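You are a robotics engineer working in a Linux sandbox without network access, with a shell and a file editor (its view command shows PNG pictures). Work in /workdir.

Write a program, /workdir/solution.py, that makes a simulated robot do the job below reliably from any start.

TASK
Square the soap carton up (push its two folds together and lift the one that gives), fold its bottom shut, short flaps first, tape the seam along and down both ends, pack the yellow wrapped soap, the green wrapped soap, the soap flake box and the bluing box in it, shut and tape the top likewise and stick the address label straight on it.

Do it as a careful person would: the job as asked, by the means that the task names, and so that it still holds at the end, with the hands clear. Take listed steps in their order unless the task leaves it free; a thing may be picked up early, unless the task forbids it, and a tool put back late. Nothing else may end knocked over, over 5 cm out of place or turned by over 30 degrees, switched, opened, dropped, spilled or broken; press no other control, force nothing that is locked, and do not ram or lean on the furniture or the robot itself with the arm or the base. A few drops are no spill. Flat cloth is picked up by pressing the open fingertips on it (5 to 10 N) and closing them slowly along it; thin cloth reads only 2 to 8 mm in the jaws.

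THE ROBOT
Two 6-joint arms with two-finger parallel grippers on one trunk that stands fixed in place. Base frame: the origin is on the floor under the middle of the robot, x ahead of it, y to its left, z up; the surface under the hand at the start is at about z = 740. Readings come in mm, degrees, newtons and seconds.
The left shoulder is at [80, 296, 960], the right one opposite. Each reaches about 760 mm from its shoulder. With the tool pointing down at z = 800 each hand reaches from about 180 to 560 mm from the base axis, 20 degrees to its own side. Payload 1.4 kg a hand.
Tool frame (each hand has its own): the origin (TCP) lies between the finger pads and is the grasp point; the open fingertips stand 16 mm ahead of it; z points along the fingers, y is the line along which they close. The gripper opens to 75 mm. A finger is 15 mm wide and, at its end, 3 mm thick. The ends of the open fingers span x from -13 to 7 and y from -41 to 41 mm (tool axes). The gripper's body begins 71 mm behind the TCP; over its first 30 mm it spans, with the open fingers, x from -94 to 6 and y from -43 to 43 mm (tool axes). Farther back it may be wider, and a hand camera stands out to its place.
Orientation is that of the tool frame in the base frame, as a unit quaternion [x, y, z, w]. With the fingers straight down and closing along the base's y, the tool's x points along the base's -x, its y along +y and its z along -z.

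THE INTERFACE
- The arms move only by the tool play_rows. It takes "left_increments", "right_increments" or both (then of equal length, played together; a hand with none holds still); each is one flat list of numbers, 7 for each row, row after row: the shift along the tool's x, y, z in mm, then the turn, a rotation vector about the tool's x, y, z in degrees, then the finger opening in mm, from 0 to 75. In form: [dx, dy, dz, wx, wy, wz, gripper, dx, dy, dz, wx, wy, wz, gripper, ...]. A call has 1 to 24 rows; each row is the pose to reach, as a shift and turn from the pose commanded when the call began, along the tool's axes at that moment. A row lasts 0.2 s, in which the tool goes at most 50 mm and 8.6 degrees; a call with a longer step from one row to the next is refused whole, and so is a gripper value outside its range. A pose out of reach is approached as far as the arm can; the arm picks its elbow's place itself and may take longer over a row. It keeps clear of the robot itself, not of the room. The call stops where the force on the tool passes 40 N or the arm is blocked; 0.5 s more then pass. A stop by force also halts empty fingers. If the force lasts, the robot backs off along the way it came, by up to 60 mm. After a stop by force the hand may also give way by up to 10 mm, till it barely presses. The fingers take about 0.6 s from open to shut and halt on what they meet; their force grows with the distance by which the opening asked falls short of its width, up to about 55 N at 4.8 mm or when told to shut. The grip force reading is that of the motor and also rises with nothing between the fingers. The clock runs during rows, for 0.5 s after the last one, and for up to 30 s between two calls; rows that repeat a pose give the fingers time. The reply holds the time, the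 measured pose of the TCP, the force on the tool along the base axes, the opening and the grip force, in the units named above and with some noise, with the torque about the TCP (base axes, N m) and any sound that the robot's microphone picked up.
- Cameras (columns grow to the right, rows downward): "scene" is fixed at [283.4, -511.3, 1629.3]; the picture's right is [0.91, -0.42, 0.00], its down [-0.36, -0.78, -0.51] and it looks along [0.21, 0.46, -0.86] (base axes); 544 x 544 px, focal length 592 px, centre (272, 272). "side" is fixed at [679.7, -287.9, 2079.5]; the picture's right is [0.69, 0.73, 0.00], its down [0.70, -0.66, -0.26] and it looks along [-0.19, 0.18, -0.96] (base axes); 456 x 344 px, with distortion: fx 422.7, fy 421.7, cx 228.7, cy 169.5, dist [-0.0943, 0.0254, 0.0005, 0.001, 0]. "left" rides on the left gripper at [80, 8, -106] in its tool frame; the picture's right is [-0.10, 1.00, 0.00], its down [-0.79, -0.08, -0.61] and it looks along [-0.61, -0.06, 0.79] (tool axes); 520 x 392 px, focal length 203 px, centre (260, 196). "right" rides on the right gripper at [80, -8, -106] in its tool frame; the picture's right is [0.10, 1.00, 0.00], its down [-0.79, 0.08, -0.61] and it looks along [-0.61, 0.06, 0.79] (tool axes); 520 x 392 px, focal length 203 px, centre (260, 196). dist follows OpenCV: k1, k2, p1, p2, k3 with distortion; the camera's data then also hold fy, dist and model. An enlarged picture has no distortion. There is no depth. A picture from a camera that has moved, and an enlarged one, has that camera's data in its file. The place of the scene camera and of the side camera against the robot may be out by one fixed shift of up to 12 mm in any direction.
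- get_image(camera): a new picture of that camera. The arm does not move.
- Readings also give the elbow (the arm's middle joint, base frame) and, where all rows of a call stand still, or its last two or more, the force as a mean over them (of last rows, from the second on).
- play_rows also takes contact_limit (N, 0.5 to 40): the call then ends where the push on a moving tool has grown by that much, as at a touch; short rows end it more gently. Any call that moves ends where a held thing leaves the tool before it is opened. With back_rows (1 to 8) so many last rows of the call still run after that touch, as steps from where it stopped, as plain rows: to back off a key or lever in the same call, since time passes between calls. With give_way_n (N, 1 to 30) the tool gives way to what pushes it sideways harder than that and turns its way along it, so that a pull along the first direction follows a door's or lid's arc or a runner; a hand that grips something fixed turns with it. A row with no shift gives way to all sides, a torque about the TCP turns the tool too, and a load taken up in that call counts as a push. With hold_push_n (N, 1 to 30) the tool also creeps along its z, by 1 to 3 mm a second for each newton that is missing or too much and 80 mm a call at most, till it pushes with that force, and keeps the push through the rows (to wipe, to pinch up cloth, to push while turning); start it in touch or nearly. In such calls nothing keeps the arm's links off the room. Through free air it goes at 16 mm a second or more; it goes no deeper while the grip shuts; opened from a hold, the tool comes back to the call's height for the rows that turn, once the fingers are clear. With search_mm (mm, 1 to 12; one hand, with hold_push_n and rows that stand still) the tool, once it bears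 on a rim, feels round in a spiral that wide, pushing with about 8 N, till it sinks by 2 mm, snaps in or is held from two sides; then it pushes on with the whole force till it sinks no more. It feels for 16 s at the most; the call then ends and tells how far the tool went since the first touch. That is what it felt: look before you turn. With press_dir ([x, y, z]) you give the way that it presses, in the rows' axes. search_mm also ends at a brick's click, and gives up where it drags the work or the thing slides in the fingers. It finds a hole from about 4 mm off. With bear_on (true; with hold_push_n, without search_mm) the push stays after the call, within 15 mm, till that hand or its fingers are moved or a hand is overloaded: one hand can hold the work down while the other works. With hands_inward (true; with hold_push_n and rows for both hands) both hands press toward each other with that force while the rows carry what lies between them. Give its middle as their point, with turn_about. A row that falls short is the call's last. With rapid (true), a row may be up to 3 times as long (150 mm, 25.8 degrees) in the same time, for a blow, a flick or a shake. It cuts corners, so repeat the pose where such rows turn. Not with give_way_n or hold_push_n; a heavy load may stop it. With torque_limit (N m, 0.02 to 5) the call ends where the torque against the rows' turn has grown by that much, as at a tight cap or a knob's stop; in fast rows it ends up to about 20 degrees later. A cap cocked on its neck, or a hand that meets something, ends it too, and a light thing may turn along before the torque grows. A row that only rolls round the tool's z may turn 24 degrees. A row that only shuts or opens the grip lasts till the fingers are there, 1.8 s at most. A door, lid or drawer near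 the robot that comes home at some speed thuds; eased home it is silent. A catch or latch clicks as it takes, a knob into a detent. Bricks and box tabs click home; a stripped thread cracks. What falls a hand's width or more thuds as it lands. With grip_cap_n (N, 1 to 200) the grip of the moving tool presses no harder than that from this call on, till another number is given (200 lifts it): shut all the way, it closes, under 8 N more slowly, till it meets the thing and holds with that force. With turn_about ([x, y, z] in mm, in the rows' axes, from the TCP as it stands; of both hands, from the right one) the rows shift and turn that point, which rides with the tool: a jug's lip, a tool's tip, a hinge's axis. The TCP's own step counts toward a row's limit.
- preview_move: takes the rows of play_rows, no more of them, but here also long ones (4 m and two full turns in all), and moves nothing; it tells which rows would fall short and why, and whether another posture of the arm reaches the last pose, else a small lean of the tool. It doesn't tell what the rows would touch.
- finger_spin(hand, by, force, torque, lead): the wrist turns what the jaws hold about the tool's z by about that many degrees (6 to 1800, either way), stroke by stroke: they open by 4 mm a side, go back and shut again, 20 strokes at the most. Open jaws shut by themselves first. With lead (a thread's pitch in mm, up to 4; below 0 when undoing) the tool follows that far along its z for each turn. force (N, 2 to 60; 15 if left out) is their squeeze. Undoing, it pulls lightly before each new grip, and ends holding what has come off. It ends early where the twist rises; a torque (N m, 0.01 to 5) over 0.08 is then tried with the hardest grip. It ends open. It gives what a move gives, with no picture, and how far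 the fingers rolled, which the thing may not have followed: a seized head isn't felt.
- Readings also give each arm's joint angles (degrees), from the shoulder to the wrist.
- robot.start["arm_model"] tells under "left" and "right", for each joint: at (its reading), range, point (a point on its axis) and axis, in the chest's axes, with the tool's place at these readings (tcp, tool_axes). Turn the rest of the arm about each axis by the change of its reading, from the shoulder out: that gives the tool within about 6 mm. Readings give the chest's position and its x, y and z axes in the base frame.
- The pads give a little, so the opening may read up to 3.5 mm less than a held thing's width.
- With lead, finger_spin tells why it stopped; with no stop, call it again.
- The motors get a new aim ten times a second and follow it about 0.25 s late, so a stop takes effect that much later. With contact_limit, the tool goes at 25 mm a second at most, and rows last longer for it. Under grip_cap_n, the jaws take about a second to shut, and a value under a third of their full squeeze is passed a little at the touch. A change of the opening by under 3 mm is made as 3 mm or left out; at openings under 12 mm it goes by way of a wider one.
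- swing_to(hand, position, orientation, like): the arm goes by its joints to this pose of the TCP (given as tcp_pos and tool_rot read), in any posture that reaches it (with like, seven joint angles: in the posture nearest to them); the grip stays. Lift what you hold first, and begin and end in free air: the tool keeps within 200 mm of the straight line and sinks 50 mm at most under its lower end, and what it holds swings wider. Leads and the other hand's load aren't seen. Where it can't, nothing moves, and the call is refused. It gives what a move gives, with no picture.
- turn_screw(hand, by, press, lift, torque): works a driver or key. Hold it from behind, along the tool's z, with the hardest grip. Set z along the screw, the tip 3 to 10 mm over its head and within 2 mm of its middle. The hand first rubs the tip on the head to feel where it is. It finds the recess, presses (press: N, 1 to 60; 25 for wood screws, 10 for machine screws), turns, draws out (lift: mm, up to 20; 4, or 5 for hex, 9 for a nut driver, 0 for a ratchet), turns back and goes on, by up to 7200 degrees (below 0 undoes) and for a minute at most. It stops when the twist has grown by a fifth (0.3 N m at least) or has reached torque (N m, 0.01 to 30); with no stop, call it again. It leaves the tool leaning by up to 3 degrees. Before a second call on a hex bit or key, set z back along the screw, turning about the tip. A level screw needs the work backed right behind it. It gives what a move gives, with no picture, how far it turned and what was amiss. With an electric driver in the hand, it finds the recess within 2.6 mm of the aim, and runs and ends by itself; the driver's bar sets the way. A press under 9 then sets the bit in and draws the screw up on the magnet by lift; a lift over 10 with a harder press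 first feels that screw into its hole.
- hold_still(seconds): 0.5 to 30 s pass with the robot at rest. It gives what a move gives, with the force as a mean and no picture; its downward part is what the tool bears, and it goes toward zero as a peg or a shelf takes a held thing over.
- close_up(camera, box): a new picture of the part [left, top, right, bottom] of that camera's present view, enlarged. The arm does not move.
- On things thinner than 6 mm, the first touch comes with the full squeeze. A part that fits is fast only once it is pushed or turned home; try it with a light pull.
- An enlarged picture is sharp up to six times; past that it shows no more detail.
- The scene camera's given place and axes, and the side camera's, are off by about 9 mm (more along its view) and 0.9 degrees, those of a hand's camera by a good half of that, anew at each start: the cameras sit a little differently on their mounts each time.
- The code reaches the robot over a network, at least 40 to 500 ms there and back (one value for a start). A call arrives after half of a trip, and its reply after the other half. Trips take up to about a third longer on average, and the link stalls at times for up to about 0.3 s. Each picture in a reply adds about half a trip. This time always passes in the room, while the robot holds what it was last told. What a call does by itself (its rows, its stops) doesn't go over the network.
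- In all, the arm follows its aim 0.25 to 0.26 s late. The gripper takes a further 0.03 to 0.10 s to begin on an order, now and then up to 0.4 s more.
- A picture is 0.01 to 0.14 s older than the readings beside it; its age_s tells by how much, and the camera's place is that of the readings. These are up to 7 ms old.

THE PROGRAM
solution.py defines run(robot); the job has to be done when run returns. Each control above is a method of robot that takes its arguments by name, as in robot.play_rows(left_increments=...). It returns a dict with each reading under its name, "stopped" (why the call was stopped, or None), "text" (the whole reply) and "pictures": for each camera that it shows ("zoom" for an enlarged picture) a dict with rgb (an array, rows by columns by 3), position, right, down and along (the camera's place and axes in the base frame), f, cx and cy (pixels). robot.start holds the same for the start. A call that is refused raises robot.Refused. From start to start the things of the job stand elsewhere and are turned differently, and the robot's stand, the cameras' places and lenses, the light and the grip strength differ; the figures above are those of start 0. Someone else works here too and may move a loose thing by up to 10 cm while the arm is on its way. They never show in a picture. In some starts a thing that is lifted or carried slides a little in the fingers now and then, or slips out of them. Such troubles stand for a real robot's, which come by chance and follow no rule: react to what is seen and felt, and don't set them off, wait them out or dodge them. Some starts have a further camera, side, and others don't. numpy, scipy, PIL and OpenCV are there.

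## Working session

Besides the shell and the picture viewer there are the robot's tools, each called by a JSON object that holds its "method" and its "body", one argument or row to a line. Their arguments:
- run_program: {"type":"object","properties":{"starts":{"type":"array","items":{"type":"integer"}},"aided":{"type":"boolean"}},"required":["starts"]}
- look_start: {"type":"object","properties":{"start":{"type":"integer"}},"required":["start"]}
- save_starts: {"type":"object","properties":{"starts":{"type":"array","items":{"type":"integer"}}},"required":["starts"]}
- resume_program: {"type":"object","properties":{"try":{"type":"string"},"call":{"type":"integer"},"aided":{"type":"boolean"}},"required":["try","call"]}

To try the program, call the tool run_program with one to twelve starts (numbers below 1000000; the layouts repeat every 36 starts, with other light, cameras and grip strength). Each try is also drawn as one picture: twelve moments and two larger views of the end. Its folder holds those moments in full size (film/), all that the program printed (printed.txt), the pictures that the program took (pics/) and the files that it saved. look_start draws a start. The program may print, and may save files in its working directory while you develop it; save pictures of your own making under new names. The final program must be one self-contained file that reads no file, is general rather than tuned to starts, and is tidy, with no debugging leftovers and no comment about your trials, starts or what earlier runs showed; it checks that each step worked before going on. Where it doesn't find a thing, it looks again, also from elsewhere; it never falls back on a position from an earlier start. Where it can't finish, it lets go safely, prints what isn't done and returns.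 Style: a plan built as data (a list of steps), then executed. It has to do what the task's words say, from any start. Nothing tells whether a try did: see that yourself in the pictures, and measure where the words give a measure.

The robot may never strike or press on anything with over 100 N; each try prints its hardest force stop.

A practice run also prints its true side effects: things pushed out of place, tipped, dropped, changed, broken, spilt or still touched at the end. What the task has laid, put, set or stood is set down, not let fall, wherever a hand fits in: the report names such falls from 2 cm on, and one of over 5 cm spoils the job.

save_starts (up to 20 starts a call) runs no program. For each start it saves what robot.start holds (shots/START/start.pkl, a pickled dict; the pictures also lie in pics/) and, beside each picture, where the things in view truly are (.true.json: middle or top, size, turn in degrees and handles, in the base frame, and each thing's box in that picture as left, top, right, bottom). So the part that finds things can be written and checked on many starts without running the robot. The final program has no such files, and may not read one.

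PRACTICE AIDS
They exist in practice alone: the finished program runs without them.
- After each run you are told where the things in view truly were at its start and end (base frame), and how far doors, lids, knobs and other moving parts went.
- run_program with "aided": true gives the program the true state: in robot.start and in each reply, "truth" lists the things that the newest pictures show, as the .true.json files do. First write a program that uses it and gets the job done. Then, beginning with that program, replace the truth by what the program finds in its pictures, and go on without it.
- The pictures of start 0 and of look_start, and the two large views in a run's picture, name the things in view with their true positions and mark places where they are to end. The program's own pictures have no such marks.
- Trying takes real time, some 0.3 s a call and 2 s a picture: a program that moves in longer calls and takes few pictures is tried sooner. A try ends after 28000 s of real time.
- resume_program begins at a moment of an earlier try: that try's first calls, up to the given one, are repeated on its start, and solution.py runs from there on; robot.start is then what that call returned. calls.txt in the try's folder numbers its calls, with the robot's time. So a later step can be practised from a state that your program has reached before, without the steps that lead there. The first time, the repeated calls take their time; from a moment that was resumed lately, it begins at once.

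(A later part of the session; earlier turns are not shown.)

```bash
cd /workdir && cat src/d_rig.py src/e_plan.py src/f_carton.py src/g_gun.py
```

```text
# ---------------------------------------------------------------- moving

class Trouble(Exception):
    """A step did not work out."""


def in_steps(start, goals, step, spin):
    """Rows of poses, by hand, through the goals, no more than step mm and spin degrees apart."""
    rows = []
    for goal in goals:
        far, turned = np.max([start[h].gap(goal[h]) for h in goal], axis=0)
        count = max(1, int(np.ceil(max(far / step, turned / spin) - 1e-6)))
        rows += [{h: start[h].towards(goal[h], (i + 1) / count) for h in goal} for i in range(count)]
        start = goal
    return rows


class Rig:
    """The robot in true coordinates: corrects readings and commands by the calibration."""

    def __init__(self, robot):
        self.robot, self.reply = robot, robot.start
        self.offsets = {h: np.zeros(6) for h in HANDS}
        self.scene_shift = np.zeros(6)
        self.told = {h: self.read(h) for h in HANDS}
        self.aim = {h: self.pose(h) for h in HANDS}
        self.lead = {h: np.zeros(6) for h in HANDS}
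        self.led = {h: inverse(h, self.aim[h]) for h in HANDS}
        self.grip = {h: float(np.clip(round(self.opening(h)), 0, 75)) for h in HANDS}
        self.nominal_mounts = {h: Pose((80, -8 * SIDE[h], -106), tool_axes(
            (-0.6097, 0.0597 * SIDE[h], 0.7902), (0.0974 * SIDE[h], 0.9953, 0))) for h in HANDS}
        self.mounts = dict(self.nominal_mounts)
        self.held = {h: np.zeros((0, 4)) for h in HANDS}

    def read(self, hand):
        return Pose(self.reply[hand + "_tcp_pos"], Rotation.from_quat(self.reply[hand + "_tool_rot"]).as_matrix())

    def opening(self, hand):
        return self.reply[hand + "_opening"]

    def force(self, hand):
        return np.array(self.reply.get(hand + "_mean force", self.reply[hand + "_ft_force"]), float)

    def to_true(self, hand, pose):
        q = inverse(hand, pose)
        return forward(hand, q + sag(q) + self.offsets[hand])

    def pose(self, hand):
        return self.to_true(hand, self.read(hand))

    def room(self, hand, pose):
        """Degrees that the joints have left to their ends at this pose."""
        q = inverse(hand, pose) - self.offsets[hand]
        return min((q - SAFE_RANGE[:, 0]).min(), (SAFE_RANGE[:, 1] - q).min())

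    def adopt(self, calibration):
        self.offsets, self.mounts = calibration["offsets"], calibration["mounts"]
        self.scene_shift = calibration["scene"]
        self.aim = {h: forward(h, self.led[h] + self.offsets[h]) for h in HANDS}

    def look(self, camera, box=None):
        if box is None:
            picture = self.robot.get_image(camera=camera)["pictures"][camera]
        else:
            picture = self.robot.close_up(camera=camera, box=[int(v) for v in box])["pictures"]["zoom"]
        view = View(picture, camera)
        if camera == "scene":
            view.pose = nudged(view.told, self.scene_shift)
            return view
        tool = view.told @ self.nominal_mounts[camera].inv()
        view.joints = inverse(camera, tool)
        view.tool = self.to_true(camera, tool)
        view.pose = view.tool @ self.mounts[camera]
        if box is None:
            for outline in GRIPPER_OUTLINE:
                cv2.fillPoly(view.free, [np.array(outline)], 0)
        return view

    def command(self, hand, pose):
        """The pose to ask for, with the joints led on by as much as their friction holds them back."""
        q = inverse(hand, pose) - self.offsets[hand]
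        self.lead[hand] = np.clip(self.lead[hand] + 2.5 * (q - self.led[hand]), -FRICTION, FRICTION)
        self.led[hand] = q
        return forward(hand, np.clip(q - sag(q) + self.lead[hand], SAFE_RANGE[:, 0], SAFE_RANGE[:, 1]))

    def follow(self, paths, grips=None, step=35.0, spin=7.0, rest=0, **options):
        """Leads one or both hands through lists of poses in step; returns why it stopped, or None."""
        grips = {h: float((grips or {}).get(h, self.grip[h])) for h in paths}
        goals = [{h: path[min(k, len(path) - 1)] for h, path in paths.items()}
                 for k in range(max(len(path) for path in paths.values()))]
        goals = in_steps(self.aim, goals, step, spin)
        rows = in_steps(self.told, [{h: self.command(h, goal[h]) for h in paths} for goal in goals], 49.5, 8.5)
        rows += [rows[-1]] * rest
        self.grip.update(grips)
        for first in range(0, len(rows), 24):
            chunk, increments = rows[first:first + 24], {}
            for h in paths:
                shifts = [self.told[h].inv() @ row[h] for row in chunk]
                increments[h + "_increments"] = [float(v) for s in shifts for v in (*s.p, *turn_of(s.R), grips[h])]
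            self.reply = self.robot.play_rows(**increments, **options)
            stopped = self.reply["stopped"] or next((k for k in self.reply if "out of reach" in k), None)
            if stopped: log('STOP', [l for l in self.reply["text"].split(chr(10)) if not l.startswith(('left_', 'right_', 'chest', 'time')) and 'allow a turn' not in l])  # DEV
            for h in paths:
                self.told[h] = self.read(h) if stopped else chunk[-1][h]
                self.aim[h] = self.pose(h) if stopped else goals[-1][h]
            if stopped:
                return stopped
        return None

    def go(self, hand, *poses, grip=None, **options):
        return self.follow({hand: poses}, None if grip is None else {hand: grip}, **options)

    def joint_path(self, hand, goal, start=None):
        """Poses on the way to a goal along a straight line in joint space."""
        a, b = inverse(hand, start or self.aim[hand]), inverse(hand, goal)
        count = int(np.abs(b - a).max() / 3) + 1
        fine = [forward(hand, a + (b - a) * i / count) for i in range(count + 1)]
        path = [fine[0]]
        for pose, after in zip(fine[1:], fine[2:]):
            far, turned = path[-1].gap(after)
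            if far > 44 or turned > 7.8:
                path.append(pose)
        return path[1:] + [goal]

    def set_grip(self, hand, grip, rest=3, **options):
        return self.go(hand, self.aim[hand], grip=grip, rest=rest, **options)

    def settle(self, hand, goal, within=1.5, tries=3):
        """Moves the command on until the hand itself stands at the goal."""
        for _ in range(tries):
            at = self.pose(hand)
            far, turned = at.gap(goal)
            if far < within and turned < within:
                break
            aim = self.aim[hand]
            self.go(hand, Pose(aim.p + 0.9 * (goal.p - at.p), turn(0.9 * turn_of(goal.R @ at.R.T)) @ aim.R), rest=1)


SURVEY = {"left": [(12, 5, 104, 66, 90, 10), (12, 8, 100, 62, 112, -55), (40, -2, 108, 62, 116, -80),
                   (20, 22, 80, 48, 80, -75), (8, 8, 116, 42, 56, 40), (20, 18, 86, 76, 72, 85)],
          "right": [(6, 5, 104, 66, 90, 5), (-12, 8, 100, 62, 112, -62), (14, -2, 108, 62, 118, -100),
                    (20, 22, 80, 48, 80, -75), (8, 8, 116, 42, 56, 40), (20, 18, 86, 76, 72, 85)]}


def survey(rig):
    """Both hands look at the table from several postures; calibrates from these views."""
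    views = []
    for k in range(6):
        rig.follow({h: rig.joint_path(h, forward(h, SURVEY[h][k])) for h in HANDS}, {h: 75 for h in HANDS},
                   step=45, spin=8, rest=2)
        views += [rig.look(h) for h in HANDS]
        if k == 1:
            views.append(rig.look("scene"))
    calibration = calibrate(views, rig.nominal_mounts)
    rig.adopt(calibration)
    return views, calibration

# ---------------------------------------------------------------- choosing postures

class Stance:
    """Poses of one or both hands at one moment, with the work that their tips may touch."""

    def __init__(self, poses, work=(), openings=None, held=()):
        self.poses, self.work, self.openings, self.held = poses, list(work), openings or {}, held


COMFORT = vec(10, 10, 14, 10, 10, 12)


def strain(rig, stance, obstacles):
    """How far joints and clearances fall short of what is comfortable; all zero if they don't."""
    parts, bodies = [], []
    for hand, pose in stance.poses.items():
        q, opening = inverse(hand, pose), stance.openings.get(hand, 0)
        parts.append(1.5 * (COMFORT - np.minimum(q - SAFE_RANGE[:, 0], SAFE_RANGE[:, 1] - q)))
        bodies.append(hand_balls(hand, pose, opening, q))
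        behind_tips = np.linalg.norm(gripper_balls(opening)[:, [0, 2]] - (0, 15), axis=1)
        wanted = np.r_[np.clip(0.2 * behind_tips - 3, -3, 12), np.full(9, 15)]
        parts.append(wanted - clearances(bodies[-1], stance.work + [TABLE_TOP]))
        parts.append(14 - clearances(bodies[-1], obstacles + ROBOT))
    if len(stance.held):
        parts.append(10 - clearances(stance.held, obstacles + ROBOT))
        bodies[-1] = np.vstack([bodies[-1], stance.held])
    if len(bodies) == 2:
        parts.append(25 - balls_apart(*bodies))
    return np.maximum(np.concatenate(parts), 0)


def minimise(residuals, x, rounds=14, longest=1.5):
    """Damped Gauss-Newton steps on the sum of squares; gives the numbers and their residuals."""
    now, damping = residuals(x), 1.0
    for _ in range(rounds):
        slopes = np.array([residuals(x + d) - now for d in 0.02 * np.eye(len(x))]).T / 0.02
        for _ in range(5):
            step = np.linalg.solve(slopes.T @ slopes + damping * np.eye(len(x)), -slopes.T @ now)
            step *= min(1.0, longest / (np.abs(step).max() + 1e-9))
            after = residuals(x + step)
            if after @ after < now @ now:
                break
            damping, longest = 5 * damping, 0.6 * np.abs(step).max()
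        else:
            break
        gain, x, now, damping = now @ now - after @ after, x + step, after, damping / 3
        if gain < 0.3 + 0.01 * (now @ now):
            break
    return x, now


def tune(rig, stances_of, usual, leeway, obstacles=(), starts=()):
    """The numbers near the usual ones for which all stances are comfortable, and the worst strain left."""
    usual, leeway, best = np.array(usual, float), np.array(leeway, float), None

    def residuals(x):
        return np.concatenate([2 * x] + [strain(rig, s, list(obstacles)) for s in stances_of(usual + leeway * x)])

    for first in (usual, *starts):
        x, left = minimise(residuals, (np.array(first) - usual) / leeway)
        if best is None or left @ left < best[0]:
            best = left @ left, usual + leeway * x, left[len(x):].max()
        if best[2] < 3:
            break
    return best[1:]


def leaning(frame, toward, left, spin):
    """Fingers down in a frame, the hand spun about them and then leant along its x and y."""
    return frame.R @ turn((-left, toward, 0)) @ rz(spin) @ DOWN


# ---------------------------------------------------------------- ways through free air

class Space:
    """Tells which joint angles of one arm keep clear of blocks and of the other arm."""

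    def __init__(self, rig, hand, blocks, other, opening, held):
        self.hand, self.blocks, self.other = hand, list(blocks) + ROBOT + [TABLE_TOP], other
        self.opening, self.held = opening, held
        self.low, self.high = (SAFE_RANGE + rig.offsets[hand][:, None] + (2, -2)).T
        self.ends = []

    def balls(self, q):
        pose = forward(self.hand, q)
        return np.vstack([hand_balls(self.hand, pose, self.opening, q), placed(pose, self.held)])

    def room(self, q):
        balls = self.balls(q)
        return min(clearances(balls, self.blocks).min(), balls_apart(balls, self.other).min() - 8)

    def free(self, q):
        """Well clear, or near an end of the way and no closer to things than that end is."""
        return self.room(q) >= min([22] + [room - 1.5 + 0.7 * np.abs(q - end).max() for end, room in self.ends])

    def open_between(self, a, b):
        count = int(np.abs((b - a) * JOINT_REACH).sum() / 14) + 2
        return all(self.free(a + (b - a) * share) for share in (0.5 + 0.618 * np.arange(count)) % 1)

    def way(self, start, goal):
        """Joint angles from start to goal, by way of as few and as near postures as can be found."""
        self.ends = [(q, self.room(q)) for q in (start, goal)]
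        if self.open_between(start, goal):
            return [start, goal]
        random = np.random.default_rng(0)
        trees = [[start]], [[goal]]
        for k in range(1500):
            mine, theirs = trees[k % 2], trees[1 - k % 2]
            stem = mine[random.integers(len(mine))]
            spread = random.choice([4, 10, 20]) * vec(0.7, 0.7, 0.7, 1.2, 1.2, 1.5)
            share = random.choice([0, 0.3, 0.5])
            q = np.clip(stem[-1] + share * (theirs[0][0] - stem[-1]) + random.normal(0, spread), self.low, self.high)
            if self.free(q) and self.open_between(stem[-1], q):
                mine.append(stem + [q])
                for branch in sorted(theirs, key=lambda b: np.abs(b[-1] - q).sum())[:2]:
                    if self.open_between(q, branch[-1]):
                        return self.shortened((mine[-1] + branch[::-1])[::1 - 2 * (k % 2)])
        raise Trouble(f"no free way for the {self.hand} hand")

    def shortened(self, way):
        for _ in range(3):
            for i in range(len(way) - 2, 0, -1):
                if self.open_between(way[i - 1], way[i + 1]):
                    del way[i]
                    continue
                nearer = 0.6 * way[i] + 0.2 * (way[i - 1] + way[i + 1])
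                if self.free(nearer) and all(self.open_between(nearer, way[j]) for j in (i - 1, i + 1)):
                    way[i] = nearer
        return way


JOINT_REACH = vec(6, 6, 5, 4, 3, 2)


def row_joints(hand, way, step):
    """Joint angles along a way, one row of motion apart."""
    rows = [way[0]]
    for a, b in zip(way, way[1:]):
        count = int(np.abs(b - a).max() / 0.8) + 1
        fine = [a + (b - a) * (i + 1) / count for i in range(count)]
        for q in fine[:-1]:
            far, turned = forward(hand, rows[-1]).gap(forward(hand, q))
            if far > 0.8 * step or turned > step / 7:
                rows.append(q)
        rows.append(b)
    return rows


def travel(rig, goals, blocks, grips=None, step=44.0, rest=0):
    """Takes one or both hands through free air to their goals, together where that is safe."""
    grips = grips or {}
    at = {h: inverse(h, rig.pose(h) if h not in goals else rig.aim[h]) for h in HANDS}
    spaces = {h: Space(rig, h, blocks, None, max(rig.grip[h], grips.get(h, 0)), rig.held[h]) for h in HANDS}
    ends = {h: inverse(h, goal) for h, goal in goals.items()}
    order = sorted(goals, key=lambda h: -balls_apart(spaces[h].balls(ends[h]), spaces[OTHER[h]].balls(at[OTHER[h]])).min())
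    rows = {}
    for hand in order:
        if rig.room(hand, goals[hand]) < -2:
            raise Trouble(f"out of reach for the {hand} hand")
        spaces[hand].other = spaces[OTHER[hand]].balls(at[OTHER[hand]])
        rows[hand] = row_joints(hand, spaces[hand].way(at[hand], ends[hand]), step)
        at[hand] = ends[hand]
    if len(order) == 2:
        first, second = order
        for wait in range(0, len(rows[first]) + 3, 3):
            later = rows[second][:1] * wait + rows[second]
            pairs = [(rows[first][min(k, len(rows[first]) - 1)], q) for k, q in enumerate(later + later[-1:] * len(rows[first]))]
            if all(balls_apart(spaces[first].balls(a), spaces[second].balls(b)).min() > 25 for a, b in pairs):
                break
        rows[second] = later
    stopped = rig.follow({h: [forward(h, q) for q in rows[h][1:]] for h in rows}, grips, step=49, spin=8.4, rest=rest)
    if stopped:
        raise Trouble(f"stopped on the way: {stopped}")

# ---------------------------------------------------------------- the carton

BOARD, FLAP = 3.5, 86.0
HALF_LENGTH, HALF_WIDTH, SHORT_HINGE, LONG_HINGE = 121.75, 86.75, 47.0, 50.5
FLAPS = {"left": (0, 1), "right": (0, -1), "far": (1, 0), "near": (-1, 0)}


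def flap_frame(box, flap, angle):
    """Frame on the hinge of an upper flap: x out of its outer face, z up the flap. box is the frame
    of the standing carton: in the middle of its walls, y along the seam to the left, z up."""
    x, y = FLAPS[flap]
    return box @ Pose((x * HALF_WIDTH, y * HALF_LENGTH, LONG_HINGE if x else SHORT_HINGE),
                      rz(heading((x, y))) @ ry(-angle))


def carton_blocks(box, angles, solid=True):
    """The standing carton as blocks: its walls down to the table, and the upper flaps at these angles."""
    depth = box.p[2] - TABLE
    blocks = [Block(flap_frame(box, f, a) @ Pose((0, 0, FLAP / 2)), (BOARD, 233 if FLAPS[f][0] else 163, FLAP))
              for f, a in angles.items()]
    if solid:
        return blocks + [Block(box @ Pose((0, 0, (SHORT_HINGE - depth) / 2)), (177, 247, SHORT_HINGE + depth))]
    return blocks + [Block(flap_frame(box, f, 0) @ Pose((0, 0, -(depth + 50) / 2)),
                           (BOARD, 247 if FLAPS[f][0] else 177, depth + 50)) for f in FLAPS]


def fingertip(axes, normal, opening=0.0, side=0):
    """The point of a fingertip, in the tool frame, that meets a face with this outward normal."""
    return vec(0.5, side * (opening / 2 + 1), 13.5) - vec(6.5, 1.5, 2.5) * np.tanh(3 * axes.T @ normal)


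def touching(axes, point, normal, gap=0.0, opening=0.0, side=0):
    return Pose(point + gap * normal - axes @ fingertip(axes, normal, opening, side), axes)


def on_flap(box, flap, angle, radius, along, axes, gap=0.0, opening=0.0, side=0):
    """The hand with a fingertip on the outer face of a flap; along counts toward the box's x or y."""
    frame = flap_frame(box, flap, angle)
    point = frame((BOARD / 2, 0, radius)) + along * box.R[:, 1 if FLAPS[flap][0] else 0]
    return touching(axes, point, frame.R[:, 0], gap, opening, side)


def flap_push(box, flap, angle, radius):
    """The force that a flap takes, this far from its hinge, on its way to being shut."""
    moment = (290 if FLAPS[flap][0] else 205) * min(1.0, 0.1 + angle / 60)
    return -moment / radius * flap_frame(box, flap, angle).R[:, 0]


def blend(x, at, knots):
    """Numbers between rows of x, which hold at the knots."""
    return np.array([np.interp(at, knots, column) for column in np.reshape(x, (len(knots), -1)).T])

# ---------------------------------------------------------------- the tape gun

# Its frame: origin in the roller, x from the handle toward the roller, z up as it lies on the table.
ROLLER, ROLL, HANDLE_Y, GUN_WEIGHT, GUN_MIDDLE = 12.0, vec(-106, 58, 0), 36.0, 4.5, vec(-125, 50, 0)
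GUN_BALLS = np.array([[0, 0, z, 12] for z in (-17, 0, 17)] + [[-11, 20, z, 6] for z in (-20, 0, 20)]
                     + [[ROLL[0] + 40 * cos(a), ROLL[1] + 40 * sin(a), z, 16] for a in range(0, 360, 40) for z in (-14, 14)]
                     + [[x, HANDLE_Y, z, 13] for x in (-180, -215, -250, -284) for z in (-13, 13)]
                     + [[x, 8, -24, 6] for x in (-30, -60, -90)], float)


def gun_grasp(back, tilt, flipped):
    """The hand on the handle, in the gun's frame; flipped, its camera looks from over the roll."""
    return Pose((-back, HANDLE_Y, -4), ry(-tilt) @ DOWN @ rz(180 * flipped))


def gun_at(box, along, height, rise):
    """The gun over the seam: roller at this place against the carton's top, handle raised by rise."""
    x = vec(0, -cos(rise), -sin(rise))
    return box @ Pose((0, along, LONG_HINGE + BOARD / 2 + height), np.column_stack([x, np.cross((-1, 0, 0), x), (-1, 0, 0)]))
```

```bash
cd /workdir && cat dev/dbg.py dev/fl.py dev/fl2.py dev/e27.py dev/e26.py
```

```text
# ---- dev helpers
import pickle, time
np.set_printoptions(linewidth=200, suppress=True, precision=1)
LOG = open('log.txt', 'w')
REC = []
import atexit; atexit.register(lambda: REC and pickle.dump(REC, open('rec.pkl', 'wb')))
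def log(*a): print(*a, file=LOG, flush=True)
def st(rig, tag=''):
    for h in HANDS:
        P = rig.pose(h); Aim = rig.aim[h]
        log(' ', tag, h[0], 't=%.0f' % rig.reply['time_s'], 'p', P.p, 'err', P.p - Aim.p, turn_of(P.R @ Aim.R.T), 'F', rig.force(h), 'op', rig.opening(h), 'room %.0f' % rig.room(h, Aim), rig.reply['stopped'] or '')
def truth(rig, cam='scene', tag='', quiet=False):
    D = things(rig.robot.get_image(camera=cam))
    if not quiet:
        c = D.get('soap carton', {})
        log('TRUTH', tag, c.get('centre'), c.get('yaw'), c.get('tilt'), {''.join(w[0] for w in k.split()) if 'flap' in k else k: t['now'] for k, t in sorted(D.items()) if 'now' in t})
    return D
def zoom(rig, X, size, cam='scene'):
    v = View(rig.robot.start['pictures'][cam], cam) if cam in rig.robot.start.get('pictures', {}) else rig.look(cam)
    u = v.project(X); r = size / 2 * v.f / np.linalg.norm(np.array(X) - v.pose.p); h, w = v.rgb.shape[:2]
    r = min(r, min(h, w) / 2); u = np.clip(u, r, [w - r, h - r])
    return rig.robot.close_up(camera=cam, box=[int(x) for x in (u[0] - r, u[1] - r, u[0] + r, u[1] + r)])
def dump(name, x): pickle.dump(x, open(name, 'wb'))
def plain(v): return dict(rgb=v.rgb, camera=v.camera, f=v.f, centre=v.centre, told=(v.told.p, v.told.R), pose=(v.pose.p, v.pose.R), free=v.free, joints=getattr(v, 'joints', None))
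def unplain(d):
    v = View.__new__(View); v.__dict__.update(d); v.told = Pose(*d['told']); v.pose = Pose(*d['pose']); return v
def cal_from(x, rig):
    x = np.array(x)
    return dict(offsets={'left': x[:6], 'right': x[12:18]}, mounts={'left': nudged(rig.nominal_mounts['left'], x[6:12]), 'right': nudged(rig.nominal_mounts['right'], x[18:24])}, scene=x[24:30])
CAL={0:[-1.4, -0.46, -0.05, -1.85, -2.83, -2.9, -3.0, 1.21, -1.38, -0.13, -0.18, -0.0, 0.72, -0.78, -0.12, -3.34, 0.33, -4.19, 6.71, -1.41, -2.65, 0.43, -0.16, 0.05, -1.81, -10.08, 18.84, 0.26, 0.29, 0.59],
9:[0.38, -0.94, 0.37, -1.96, 1.23, 0.87, 6.01, 0.67, -4.61, -0.06, -0.37, -0.25, 0.19, -0.71, 0.02, -1.29, 1.16, -0.73, -0.11, 5.57, -6.93, 0.11, 0.2, 0.24, 10.43, -8.74, 1.06, -0.35, -0.16, 0.19]}
def start_key(robot): return '%d_%d_%d' % tuple(np.round(10 * np.array(robot.start['pictures']['scene']['position']))) + '_%d' % round(10*robot.start['pictures']['scene']['f'])
def dev_rig(robot, n=None):
    import os
    rig = Rig(robot)
    if n is not None: rig.adopt(cal_from(CAL[n], rig)); return rig
    f = '/workdir/dev/cal/%s.pkl' % start_key(robot)
    if os.path.exists(f): rig.adopt(cal_from(pickle.load(open(f, 'rb')), rig)); return rig
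    views, cal = survey(rig); log('calibrated', cal['good'], cal['x'][:30]); dump(f, cal['x'][:30]); dump('survey.pkl', [plain(v) for v in views])
    return rig
def things(reply):
    T = reply.get('truth') or []
    if isinstance(T, dict): T = T.get('things', T)
    D = {}
    for t in T:
        t = dict(t); name = t['name'].replace('soap carton ', '')
        if 'centre' in t: t['centre'] = np.round(MINE(t['centre']), 1).tolist()
        if name == 'wrapped soap' and name in D: name += ' 2'
        D.setdefault(name, t)
    return D
MINE = Pose((8.5, -3.3, 0), rz(0.55))
def wall_angle(D):
    a = [t['now'] if 'back' not in k else 180 - t['now'] for k, t in D.items() if k.endswith('wall')]
    return a[0] if a else None
def true_carton(rig, cams=('right', 'scene', 'left'), tag=''):
    """frame of the front wall (x = tube axis toward top flaps, y toward left fold), on the table"""
    for cam in cams:
        D = truth(rig, cam, quiet=True)
        if 'soap carton' in D:
            c = D['soap carton']; a = wall_angle(D)
            log('  CARTON', tag, c['centre'], c['yaw'], c['tilt'], 'walls', a, {''.join(w[0] for w in k.split()): t['now'] for k, t in sorted(D.items()) if 'flap' in k and abs(t['now']) > 1})
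            return Pose((*c['centre'][:2], 740), rz(c['yaw'] + 90)), a, D
    log('  CARTON not seen', tag, wall_angle(D)); return None, wall_angle(D), D
def true_box(rig, cams=('scene', 'right', 'left'), tag=''):
    """box frame: origin mid-tube, x toward the top flaps, y toward the left wall, z toward the back wall"""
    D = {}
    for cam in cams:
        for k, t in truth(rig, cam, quiet=True).items(): D.setdefault(k, t)
        K = box_of(D)
        if K is not None: break
    if K is None: log('  BOX not seen', tag); return None, D
    a = wall_angle(D)
    log('  BOX', tag, K.p, 'top', np.round(K.R[:, 0] * 100), 'left', np.round(K.R[:, 1] * 100), 'walls', a, {''.join(w[0] for w in k.split()): t['now'] for k, t in sorted(D.items()) if 'flap' in k and abs(t['now']) > 1})
    return K, D
def box_of(D):
    us = [-np.array(t['axis']) for k, t in D.items() if k.endswith('wall')]
    sg = {'front bottom flap': 1, 'front top flap': -1, 'back bottom flap': -1, 'back top flap': 1}
    vs = [s * np.array(D[k]['axis']) for k, s in sg.items() if k in D]
    if not us or not vs: return None
    u = unit(np.mean(us, 0)); v = unit(np.mean(vs, 0)); v = unit(v - u * (u @ v)); R = np.column_stack([u, v, np.cross(u, v)])
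    a = wall_angle(D); d = R @ vec(0, -cos(a), sin(a)); n = R @ vec(0, sin(a), cos(a)); w = R[:, 2]
    offs = {'soap carton': -85 * d - 1.75 * w, 'back wall': 85 * d + 1.75 * w, 'left wall': 120 * v + 1.75 * n, 'right wall': -120 * v - 1.75 * n}
    return Pose(np.mean([np.array(D[k]['centre']) - o for k, o in offs.items() if k in D], 0), R)
def best_of(options, score):
    s = [score(o) for o in options]; i = int(np.argmax(s)); log('  best', options[i], round(s[i], 1)); return options[i]
import os, glob, io
class _P(pickle.Pickler):
    def persistent_id(self, o):
        if isinstance(o, type) and globals().get(o.__name__) is o and o.__name__ not in ('Rotation',): return ('c', o.__name__)
        if o is getattr(self, 'robot', 0): return ('r',)
class _U(pickle.Unpickler):
    def persistent_load(self, pid): return globals()[pid[1]] if pid[0] == 'c' else self.robot
def pdump(name, x, robot=0):
    with open(name, 'wb') as f:
        p = _P(f, 2); p.robot = robot; p.dump(x)
def pload(name, robot=None):
    u = _U(open(name, 'rb')); u.robot = robot; return u.load()
def checkpoint(job, name):
    rig = job.rig; rig.reply = rig.robot.hold_still(seconds=0.5); r = rig.reply
    key = '%.2f_%d_%d' % (r['time_s'], r['left_tcp_pos'][0], r['right_tcp_pos'][0])
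    pdump('/workdir/dev/ck/%s.pkl' % key, (name, job), rig.robot); log('CHECKPOINT', name, 't=%.2f' % r['time_s'])
def restore(robot):
    r = robot.start
    if r['time_s'] < 1: return None, None
    def far(f):
        t, a, b = map(float, os.path.basename(f)[:-4].split('_'))
        return 5 * abs(t - r['time_s']) + abs(a - r['left_tcp_pos'][0]) + abs(b - r['right_tcp_pos'][0])
    f = min(glob.glob('/workdir/dev/ck/*.pkl'), key=far); name, job = pload(f, robot); log('RESTORED', name, f, round(far(f), 1))
    job.rig.reply = r
    if not hasattr(job.rig,'held'): job.rig.held = {h: np.zeros((0, 4)) for h in HANDS}
    return name, job
class DevJob: pass
def dev_run(robot, steps):
    name, job = restore(robot)
    if job is None: job = DevJob(); job.rig = dev_rig(robot); job.scene = View(robot.start['pictures']['scene'], 'scene'); job.D0 = things(robot.start)
    names = [s.__name__ for s in steps]
    for s in steps[names.index(name) + 1 if name else 0:]:
        log('---', s.__name__); s(job); checkpoint(job, s.__name__)
def shot(job, X, size=420):
    v = job.scene; u = v.project(X); r = min(272, size / 2 * v.f / np.linalg.norm(np.array(X) - v.pose.p)); u = np.clip(u, r, 544 - r)
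    return job.rig.robot.close_up(camera='scene', box=[int(x) for x in (u[0] - r, u[1] - r, u[0] + r, u[1] + r)])
def standing(K):
    y = K.R[:, 1] * np.sign(K.R[1, 1]); y = unit(y * (1, 1, 0)); return Pose(K.p, np.column_stack([np.cross(y, UP), y, UP]))
def short_plan(rig,box,obstacles=()):
    out={}
    for h in HANDS:
        s=-SIDE[h]
        def pose(x,a,gap=0,h=h,s=s):
            toward,left,spin=blend(x[:9],a,(0,70,131))
            return on_flap(box,h,a,np.interp(a,(0,90),(66,58)),x[9],leaning(box,toward,s*left,spin),gap,75,-s)
        def f(x,pose=pose,h=h):
            return [Stance({h:pose(x,a,g)},carton_blocks(box,{'far':0,'near':0,h:a},solid=False),{h:75}) for a,g in ((0,15),(0,0),(35,0),(70,0),(100,0),(131,0))]
        x,w=tune(rig,f,[0,25,0, 0,15,0, 0,0,0, -35],[15,15,20,12,12,12,8,3,3,10],obstacles); log('short',h,x,round(w,1))
        out[h]=functools.partial(pose,x)
    return out
def fold_short(rig,box,crease):
    P=short_plan(rig,box); blocks=carton_blocks(box,dict.fromkeys(FLAPS,0))
    travel(rig,{h:P[h](0,20) for h in HANDS},blocks,{h:75 for h in HANDS})
    push=lambda h,a: pushing(h,P[h](a),flap_push(box,h,a,60),vec(0,SIDE[h]*39,14))
    rig.follow({h:[push(h,a) for a in np.linspace(0,131,14)] for h in HANDS},step=20,rest=1); true_box(rig,tag='131'); st(rig)
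    rig.follow({h:[P[h](131)] for h in HANDS},{h:crease for h in HANDS},rest=8); true_box(rig,tag='pinch'); st(rig)
    rig.follow({h:[P[h](131)] for h in HANDS},{h:75 for h in HANDS},rest=2)
    rig.follow({h:[P[h](a) for a in (115,100,85,70)] for h in HANDS},step=25,rest=1); true_box(rig,tag='off')
def far_plan(rig,box,obstacles=()):
    def poses(x,a,gap=0):
        wall=flap_frame(box,'near',0)
        return {'left':on_flap(box,'far',a,64,x[6],leaning(box,*blend(x[:6],a,(0,90))),gap),
                'right':touching(leaning(box,*x[7:10]),wall((BOARD/2,-x[6],-12)),wall.R[:,0],gap)}
    f=lambda x:[Stance(poses(x,a,g),carton_blocks(box,dict(far=a,near=0,left=90,right=90))) for a,g in ((0,15),(0,0),(45,0),(90,0))]
    x,w=tune(rig,f,[25,45,-30, 15,30,-30, 60, -50,-15,0],[15,20,40,15,20,40,10,15,20,30],obstacles); log('far',x,round(w,1))
    return functools.partial(poses,x),x[6]
def near_plan(rig,box,left,obstacles=()):
    def pose(x,a,gap=0,flat=0):
        toward,lf,spin=blend(x[:6],a,(0,90))
        return on_flap(box,'near',a,63,x[6],leaning(box,toward*(1-flat),lf,spin*(1-flat)+90*flat),gap,45,1)
    def hold(x,gap=0): return on_flap(box,'far',90,63,min(x[7],100),leaning(box,0,x[8],-90),gap,45,1)
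    def f(x):
        W=lambda a: carton_blocks(box,dict(far=90,near=a))
        return [Stance({'left':left,'right':pose(x,a,g,k)},W(a),{'right':45}) for a,g,k in ((0,15,0),(0,0,0),(45,0,0),(90,0,0),(90,0,1))]+[Stance({'left':hold(x),'right':pose(x,90,0,1)},W(90),{'left':45,'right':45})]
    x,w=tune(rig,f,[-35,-25,90, -10,-25,90, -30, 92,38],[15,20,10,10,15,5,20,5,10],obstacles); log('near',x,round(w,1))
    return functools.partial(pose,x),functools.partial(hold,x)
def fold_long(job,box):
    rig=job.rig
    P,y=far_plan(rig,box); blocks=carton_blocks(box,dict(far=0,near=0,left=88,right=88))
    travel(rig,P(0,18),blocks,{h:0 for h in HANDS})
    def push(a):
        p=P(a); F=flap_push(box,'far',a,64); H=-(F@box.R[:,0])*box.R[:,0]
        return {'left':pushing('left',p['left'],F-0.3*np.linalg.norm(F)*flap_frame(box,'far',a).R[:,2]*(a<60)),'right':pushing('right',p['right'],.7*H)}
    for a0,a1 in ((0,30),(30,60),(60,90)):
        ps=[push(a) for a in np.linspace(a0,a1,4)]
        rig.follow({h:[p[h] for p in ps] for h in HANDS},step=15,rest=1); K,D=true_box(rig,tag=a1); st(rig)
    rig.follow({'left':[pushing('left',P(90)['left'],-11*UP)],'right':[P(90,20)['right']]},rest=1); K,D=true_box(rig,tag='B'); shot(job,K.p+vec(0,0,60))
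    Q,hold=near_plan(rig,box,P(90)['left'])
    travel(rig,{'right':Q(0,15)},carton_blocks(box,dict(far=90,near=0)),{'right':45})
    pt=vec(0,23,14)
    for a0,a1 in ((0,45),(45,90)):
        rig.go('right',*[pushing('right',Q(a),flap_push(box,'near',a,63)-UP*min(2,a/15),pt) for a in np.linspace(a0,a1,6)],step=15,rest=1); true_box(rig,tag=a1); st(rig)
    rig.go('right',pushing('right',Q(90,0,1),-12*UP),step=10,spin=4,rest=1); true_box(rig,tag='right straddles'); shot(job,K.p+vec(0,0,60))
    rig.go('left',P(90,25)['left'])
    travel(rig,{'left':hold(20)},carton_blocks(box,dict(far=90,near=90)),{'left':45})
    rig.go('left',hold(0),pushing('left',hold(0),-12*UP),step=15,rest=1)
    rig.go('right',Q(90,40,1),rest=1); true_box(rig,tag='left straddles'); st(rig); shot(job,K.p+vec(0,0,60)); job.hold=hold(0)
def flap_grip(box,flap,a,x,back=0):
    tilt,r,along=x; F=flap_frame(box,flap,a); side=box.R[:,1]
    R=tool_axes(-side*cos(tilt)-F.R[:,2]*sin(tilt),-F.R[:,2])
    return Pose(F((0,0,r))+along*side-back*R[:,2],R)
def grip_plan(rig,box,flap,others,obstacles=()):
    f=lambda x:[Stance({'left':flap_grip(box,flap,a,x,b)},carton_blocks(box,others),{'left':o}) for a,b,o in ((0,45,30),(0,0,30),(35,0,4),(70,0,4),(42,45,30))]
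    x,w=tune(rig,f,[20,62,96],[15,3,2],obstacles); log('grip',flap,x,round(w,1))
    if rig is R0X: why(f(x))
    return lambda a,b=0: flap_grip(box,flap,a,x,b)
R0X=None
def crease_long(job,box,flap,angles):
    rig=job.rig; others={f:a for f,a in angles.items() if f!=flap}; P=grip_plan(rig,box,flap,others)
    travel(rig,{'left':P(0,50)},carton_blocks(box,angles),{'left':32})
    rig.go('left',P(0),step=15,rest=1); rig.settle('left',P(0),tries=1); rig.go('left',P(0),grip=0,rest=3); st(rig,'grip')
    axis=flap_frame(box,flap,0).R[:,1]
    def wound(a,M): 
        p=pushing('left',P(a),-3.5*UP); return Pose(p.p,turn(-axis*M)@p.R)
    rig.go('left',wound(0,0),*[wound(a,3) for a in np.linspace(7,35,5)],step=15,spin=7,rest=1); true_box(rig,tag=35)
    rig.go('left',*[wound(a,3) for a in np.linspace(42,72,5)],step=15,spin=7,rest=2); K,D=true_box(rig,tag=72); st(rig); shot(job,K.p+vec(0,60,60),300)
    rig.reply=rig.robot.hold_still(seconds=3)
    rig.go('left',P(60),P(45),step=15,spin=8); rig.set_grip('left',25,rest=2); rig.go('left',P(45,50),step=20); K,D=true_box(rig,tag='free'); return standing(K)
def straddle(box,x,height,opening=0):
    R=leaning(box,0,x[1],-90); return Pose(box((0,x[0],LONG_HINGE+BOARD/2+height))-R@vec(-5,0,15),R)
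def press_long(job,box):
    rig=job.rig
    f=lambda x:[Stance({'left':straddle(box,x,h)},carton_blocks(box,dict(far=a,near=a)) if a==90 else [],{'left':o}) for h,a,o in ((85,45,75),(0,90,45))]
    x,w=tune(rig,f,[92,38],[5,10]); log('straddle',x,w); job.sx=x
    travel(rig,{'left':straddle(box,x,85)},carton_blocks(box,dict(far=45,near=45)),{'left':75})
    rig.go('left',straddle(box,x,55),pushing('left',straddle(box,x,30),-4*UP),step=15,rest=1); true_box(rig,tag='half')
    rig.go('left',pushing('left',straddle(box,x,0),-12*UP),grip=55,step=10,rest=3); K,D=true_box(rig,tag='pressed'); st(rig); shot(job,K.p+vec(0,0,60),350); job.box=standing(K)
def s_move(job): pass
def s_long(job):
    K,D=true_box(job.rig); box=crease_long(job,standing(K),'far',dict(far=0,near=0,left=88,right=88))
    job.box=crease_long(job,box,'near',dict(far=43,near=0,left=88,right=88))
def s_press(job): press_long(job,job.box)
def run(robot): dev_run(robot,[s_move,s_long,s_press])
def s_short(job): pass
def true_gun(rig,cams=('right','scene')):
    for cam in cams:
        g=truth(rig,cam,quiet=True).get('red tape gun')
        if g: log('  GUN',g['centre'],g['yaw'],g['tilt']); return Pose(g['centre'],rz(g['yaw']+.55))@Pose((141.5,-50.5,0))
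def gun_blocks(G): return [Block(G@Pose((-141.5,50.5,0)),(307,125,58))]
def take(rig,P,blocks,opening=52):
    travel(rig,{'right':P.shifted((0,0,62))},blocks,{'right':opening},rest=1); rig.settle('right',P.shifted((0,0,62)))
    d=rig.aim['right'].p-rig.pose('right').p
    rig.go('right',P.shifted(d*(1,1,0)),step=18,rest=1); rig.settle('right',P); st(rig,'at')
    rig.set_grip('right',0,rest=4)
def s_move(job):
    rig=job.rig; K,D=true_box(rig); box=standing(K); blocks=carton_blocks(box,dict(far=0,near=0,left=88,right=88))
    goal=Pose((400,-170,box.p[2]),rz(20))
    hold=lambda b,x: Pose(b((-86.75,x[0],LONG_HINGE+64)),leaning(b,0,x[1],-90))
    x,w=tune(rig,lambda x:[Stance({'left':hold(b,x)}) for b in (box,goal)],[60,45],[15,15]); log(x,w)
    G=Pose((409+13,-486,769),rz(10.5))@Pose((141.5,-50.5,0)); T=gun_grasp(190,0,0)
    travel(rig,{'left':hold(box,x).shifted((0,25,40)),'right':(G@T).shifted((0,0,70))},blocks+gun_blocks(G),{'left':40,'right':52})
    rig.go('left',hold(box,x),step=15); rig.set_grip('left',0,rest=4)
    rig.go('left',*[hold(box.towards(goal,k),x) for k in (.25,.5,.75,1)],step=12,rest=1); rig.settle('left',hold(goal,x)); rig.set_grip('left',40); rig.go('left',hold(goal,x).shifted((0,25,40)))
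    G=true_gun(rig); take(rig,G@T,blocks); job.G0=G
    M=Pose(G(GUN_MIDDLE)); G2=M@Pose((0,-10,0),rz(45))@M.inv()@G
    rig.go('right',(G@T).shifted((0,0,8)),(G2@T).shifted((0,0,8)),G2@T,step=15,spin=6,rest=1); rig.set_grip('right',52); rig.go('right',(G2@T).shifted((0,0,70))); job.G=true_gun(rig)
    log(inverse('right',job.G@gun_grasp(178,10,1)))
def s_long(job):
    K,D=true_box(job.rig); fold_long(job,standing(K))
def run(robot): dev_run(robot,[s_short,s_move,s_long])
```

```bash
cd /workdir && ./mk dev/fl2.py dev/e27.py && cat last && cat dev/e23.py && cat dev/sq.py dev/tn.py
```

```text
16:27:00
#!/bin/bash
# usage: last cols size pattern n [start]
cd /workdir; date +%T; R=$(ls -d runs/*_start${5:-*} | tail -1); echo $R; cut -c1-220 $R/log.txt | tail -${N:-60}
[ -n "$1" ] && python3 dev/tile.py $1 $2 $(ls $R/pics/*.png | grep -E "$3" | sort | tail -$4)
exit 0
def s_gun(job): pass
def gunflat(x,y,yaw,z=872): return Pose((x,y,z),rz(yaw))
def gp(job,G,F=(0,0,0)):
    P=G@job.T; pt=job.T.inv().p
    P=pushing('right',P,vec(0,0,4.5),job.T.inv()((-120,50,0)))
    return pushing('right',P,F,pt).shifted(getattr(job,'corr',0))
def tg(job,tag=''):
    rig=job.rig; r=shot(job,(rig.pose('right')@job.T.inv()).p,200); D=things(r)
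    G=rig.pose('right')@job.T.inv(); g=D['red tape gun']; c=D['soap carton']
    log(tag,'roller',G.p,turn_of(G.R),'true',(Pose(g['centre'],rz(g['yaw']+.55))((141.5,-50.5,0))),g['tilt'],'F',rig.force('right'),rig.reply['right_moment'],'carton',c['centre'],c['yaw'],[l for l in rig.reply['text'].split('\n') if not l.startswith(('left_', 'right_', 'chest', 'time')) and 'allow a turn' not in l])
    for k,t in D.items():
        if 'tape' in k and 'gun' not in k: log('    ',t)
    return Pose(c['centre'],rz(c['yaw']+90.55))
def s_press(job):
    rig=job.rig; g=truth(rig,quiet=True)['red tape gun']; G=Pose(g['centre'],rz(g['yaw']+.55))((141.5,-50.5,0)); old=rig.pose('right')@job.T.inv()
    job.T=Pose(G,old.R).inv()@rig.pose('right'); log(job.T.p)
    W=tg(job,'start'); H=rig.aim['left']
    rig.go('right',gp(job,gunflat(*W((-40,-160,0))[:2],60)),gp(job,gunflat(*W((25,-155,0))[:2],65)),step=20)
    for F in (3,6,10):
        at=lambda d,gap=0: gunflat(*W((d,-135.5-gap,0))[:2],65)
        rig.go('right',gp(job,at(25,15)),gp(job,at(25,2)),step=12)
        rig.follow({'right':[gp(job,at(25),(0,F,0))],'left':[pushing('left',H,(0,-.6*F,0))]},step=8,rest=4); tg(job,'pressed %d'%F)
        rig.go('right',gp(job,at(55),(2,F,0)),step=8,rest=2); tg(job,'rolled')
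        rig.follow({'right':[gp(job,at(75,22))],'left':[H]},step=10,rest=2); W=tg(job,'off')
def run(robot): dev_run(robot,[s_gun,s_press])
def square(rig,C,shift=60):
    PF=vec(0,7.7,3); NF=vec(0,cos(20),sin(20)); spin={'left':0,'right':0}
    def at(h,v,z,lean,point):
        R=C.R@rx(lean)@DOWN; R=R@turn(spin[h]*NF*vec(1,SIDE[h],1))
        return Pose(C((0,v,z))-R@point,R)
    L=lambda v,z,lean,F=(0,0,0): pushing('left',at('left',v,z,lean,TIP),C.R@vec(*F))
    R=lambda v,z,lean,F=(0,0,0): pushing('right',at('right',v,z,lean,PF),C.R@vec(*F),PF)
    ll,rl,h=-32,0,36
    rig.follow({'left':rig.joint_path('left',L(135,120,ll))+[L(135,8,ll)],'right':rig.joint_path('right',R(-308,120,rl))+[R(-308,20,rl)]},{'left':0,'right':0})
    rig.follow({'left':[L(128,2,ll),L(122,0,ll,(0,-6,-8)),L(122,0,ll,(0,-7,-12)),L(122,0,ll,(0,-7,-12))],'right':[R(-297,13,rl,(0,0,-2)),R(-290,13,rl,(0,4,-1)),R(-290,13,rl,(0,7,0)),R(-288,h,rl,(0,8,2))]},step=8)
    F=22
    rig.follow({'left':[L(122,0,ll,(0,-F*.9,-12))],'right':[R(-286,h,rl,(0,F,0))]},step=10,spin=3,rest=1)
    def corner(b,th,push,along=0):
        spin['right']=np.interp(th,(20,70),(0,S))
        return R(b-170*cos(th)-3*sin(th),7.5+170*sin(th),np.interp(th,(35,65,90,135),(0,-25,-28,-36)),(0,push*cos(th)+along*sin(th),-push*sin(th)+along*cos(th)))
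    def sc(s):
        nonlocal S; S=s
        return min(15,min(rig.room('right',corner(-114-shift,t,0)) for t in (70,90,110,135)))-abs(s)/20
    S=0; S=best_of(range(-60,61,10),sc)
    lp,rp=[],[]
    for th in range(15,91,5):
        f=np.interp(th,(10,25,45,90),(20,13,6,3)); d=np.interp(th,(55,90),(0,shift))
        lp.append(L(124-d+np.interp(th,(45,55),(0,5)),np.interp(th,(45,55),(0,11)),ll,(0,-f*cos(th)-1.5,np.interp(th,(40,50),(-6,0))))); rp.append(corner(-114-d,th,f,1.3))
    rig.follow({'left':lp,'right':rp+[corner(-114-shift,90,6,1.3)]},step=14,spin=4); st(rig,'90')
    rig.go('left',L(140-shift,15,ll),L(180,120,ll),L(300,160,-10))
    rig.go('right',*[corner(-114-shift,t,5,1.3) for t in np.linspace(95,137,8)],step=14); st(rig,'top')
    rig.reply=rig.robot.hold_still(seconds=7)
    rig.go('right',*[corner(-114-shift,t,3,0) for t in np.linspace(137,88,8)],corner(-114-shift,88,0).shifted((0,-15,25)),step=20)
    rig.go('right',Pose(C((0,-260-shift,200)),DOWN))
def pinch_pose(K,h,u,w,al,phi,gap=0,F=0,up=0):
    """closed tips on a short wall; phi: 0 = fingers lean from above, 90 = from the robot's side"""
    v=K.R[:,1]; n=SIDE[h]*v; fwd=np.cross(v,UP); t=fwd*sin(phi)-UP*cos(phi)
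    R=tool_axes(n*cos(al)+t*sin(al),np.cross(v,t))
    P=Pose(K((u,0,w))-n*(123.5+gap+1.5)-R@TIP,R)
    return pushing(h,P,F*n+up*UP)
def pinch_pose(axis,h,x,gap=0):
    al,phi,ga=x; n=-SIDE[h]*axis.R[:,1]; t=axis.R@vec(sin(phi),0,-cos(phi))
    R=tool_axes(-n*cos(al)+t*sin(al),np.cross(axis.R[:,1],t))@rz(-SIDE[h]*ga)
    return touching(R,axis.p+n*123.5,n,gap)
def pinch_plan(rig,axes,obstacles=()):
    X={}
    for h in HANDS:
        f=lambda x:[Stance({h:pinch_pose(a,h,x,g)},[Block(a,(500,247,500))]) for a,g in [(axes[0],20),(axes[-1],20)]+[(a,0) for a in axes]]
        X[h],w=tune(rig,f,[48,50,30],[8,25,8],obstacles); log('pinch',h,X[h],round(w,1),pinch_pose(axes[0],h,X[h]).R[:,0]@axes[0].R[:,1]*-SIDE[h])
    return lambda a,gap=0,F=0,up=0:{h:pushing(h,pinch_pose(a,h,X[h],gap),F*SIDE[h]*a.R[:,1]+up*UP) for h in HANDS}
def both(rig,ps,**k): return rig.follow({h:[p[h] for p in ps] for h in HANDS},**k)
def between(a,b,n): return [a.towards(b,k) for k in np.linspace(0,1,n)]
def flip1(job,K,goal):
    rig=job.rig; L=standing(K); A=L@Pose((-36,0,-12)); top=TABLE+208
    at=lambda F,x,z: Pose((*F((x,0,0))[:2],z),F.R)
    keys=[A,at(A,12,TABLE+135),at(A,40,TABLE+180),at(A,70,top),at(goal,-12,top+5),at(goal,-12,TABLE+171)]
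    P=pinch_plan(rig,keys)
    travel(rig,P(A,22),[Block(K,(275,247,177))],{h:0 for h in HANDS})
    both(rig,[P(A,2),P(A,0,4)],step=8,rest=1); st(rig,'pinch')
    both(rig,[P(k,0,4,.7) for k in keys[:4]],step=12,rest=4); true_box(rig,tag='swung')
    both(rig,[P(k,0,4,.7) for k in between(keys[3],keys[4],6)],step=15,spin=3,rest=2); true_box(rig,tag='carried')
    both(rig,[P(keys[5],0,4,0)],step=8,rest=1); true_box(rig,tag='down')
    both(rig,[P(keys[5],22)],step=12,rest=1); true_box(rig,tag='free')
```

{"method": "resume_program", "body": {
  "try": "039_start0",
  "call": 71,
  "aided": true
}}

```text
start 0: the program ran to its end; ended at 203 s after 37 calls; force stops 0; side effects: soap carton back bottom is still touched; soap carton front bottom is still touched; picture: runs/040_start0/film.png
truly, at the start (base frame, mm): soap carton middle [400.0, -65.0, 742.0], turned -90.0 degrees; wrapped soap middle [345.0, 318.0, 759.0], turned -5.0 degrees; soap carton inside top [355.0, -65.0, 828.0], turned -90.0 degrees; wrapped soap middle [252.0, 228.0, 759.0], turned -19.0 degrees; soap flake box middle [425.0, 140.0, 759.0], turned 0.0 degrees; bluing box middle [449.0, 272.0, 756.0], turned -96.0 degrees; address label middle [545.0, 195.0, 815.0], turned -90.0 degrees; soap carton left bottom flap middle [310.0, -30.0, 749.0], turned to 0.0 degrees (shut 90.0, open 0.0); soap carton front bottom flap middle [306.0, -65.0, 742.0], turned to 0.0 degrees (shut 90.0, open 0.0); soap carton left wall middle [400.0, -30.0, 749.0], turned to 2.0 degrees (shut 90.0, open 0.0); soap carton left top flap middle [490.0, -30.0, 749.0], turned to 0.0 degrees (shut 90.0, open 0.0); soap carton back bottom flap middle [306.0, -235.0, 752.0], turned to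 0.0 degrees (shut 90.0, open 0.0); soap carton front top flap middle [494.0, -65.0, 742.0], turned to 0.0 degrees (shut 90.0, open 0.0); soap carton back wall middle [400.0, -235.0, 752.0], turned to 178.0 degrees (shut 90.0, open 0.0); soap carton right bottom flap middle [310.0, -270.0, 745.0], turned to -0.0 degrees (shut 90.0, open 0.0); label feeder middle [571.0, 195.0, 777.0], turned -90.0 degrees
truly, at the end (base frame, mm): soap carton middle [311.0, -196.0, 876.0], turned -71.0 degrees; wrapped soap middle [345.0, 318.0, 759.0], turned -5.0 degrees; soap carton inside top [393.0, -167.0, 921.0], turned -71.0 degrees; wrapped soap middle [252.0, 228.0, 759.0], turned -19.0 degrees; soap flake box middle [425.0, 140.0, 759.0], turned 0.0 degrees; bluing box middle [449.0, 272.0, 756.0], turned -96.0 degrees; address label middle [545.0, 195.0, 815.0], turned -90.0 degrees; soap carton left bottom flap middle [367.0, -94.0, 923.0], turned to 90.1 degrees (shut 90.0, open 0.0); soap carton left wall middle [353.0, -53.0, 876.0], turned to 89.0 degrees (shut 90.0, open 0.0); soap carton front bottom flap middle [352.0, -182.0, 927.0], turned to 90.3 degrees (shut 90.0, open 0.0); soap carton back bottom flap middle [435.0, -155.0, 928.0], turned to 89.1 degrees (shut 90.0, open 0.0); red tape gun middle [425.0, -493.0, 769.0], turned 54.0 degrees; soap carton back wall middle [476.0, -141.0, 876.0], turned to 91.0 degrees (shut 90.0, open 0.0); soap carton left top flap middle [353.0, -54.0, 786.0], turned to -0.0 degrees (shut 90.0, open 0.0); soap carton right bottom flap middle [421.0, -242.0, 923.0], turned to 90.1 degrees (shut 90.0, open 0.0); soap carton front top flap middle [312.0, -196.0, 783.0], turned to 0.5 degrees (shut 90.0, open 0.0)
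truly, parts that move: soap carton left bottom flap turns from 90 (shut) to 0 (open) degrees: 0 at the start, 0 to 90.1 on the way, 90.1 at the end; soap carton front bottom flap turns from 90 (shut) to 0 (open) degrees: 0 at the start, -1.4 to 90.3 on the way, 90.3 at the end; soap carton left wall turns from 90 (shut) to 0 (open) degrees: 2 at the start, 2 to 89.1 on the way, 89 at the end; soap carton left top flap turns from 90 (shut) to 0 (open) degrees: 0 at the start, 0 to 0 on the way, -0 at the end; soap carton back bottom flap turns from 90 (shut) to 0 (open) degrees: 0 at the start, -1.4 to 89.1 on the way, 89.1 at the end; soap carton front top flap turns from 90 (shut) to 0 (open) degrees: 0 at the start, 0 to 1 on the way, 0.5 at the end; soap carton back wall turns from 90 (shut) to 0 (open) degrees: 178 at the start, 90.9 to 178 on the way, 91 at the end; soap carton right bottom flap turns from 90 (shut) to 0 (open) degrees: -0 at the start, -0 to 90.1 on the way, 90.1 at the end
```

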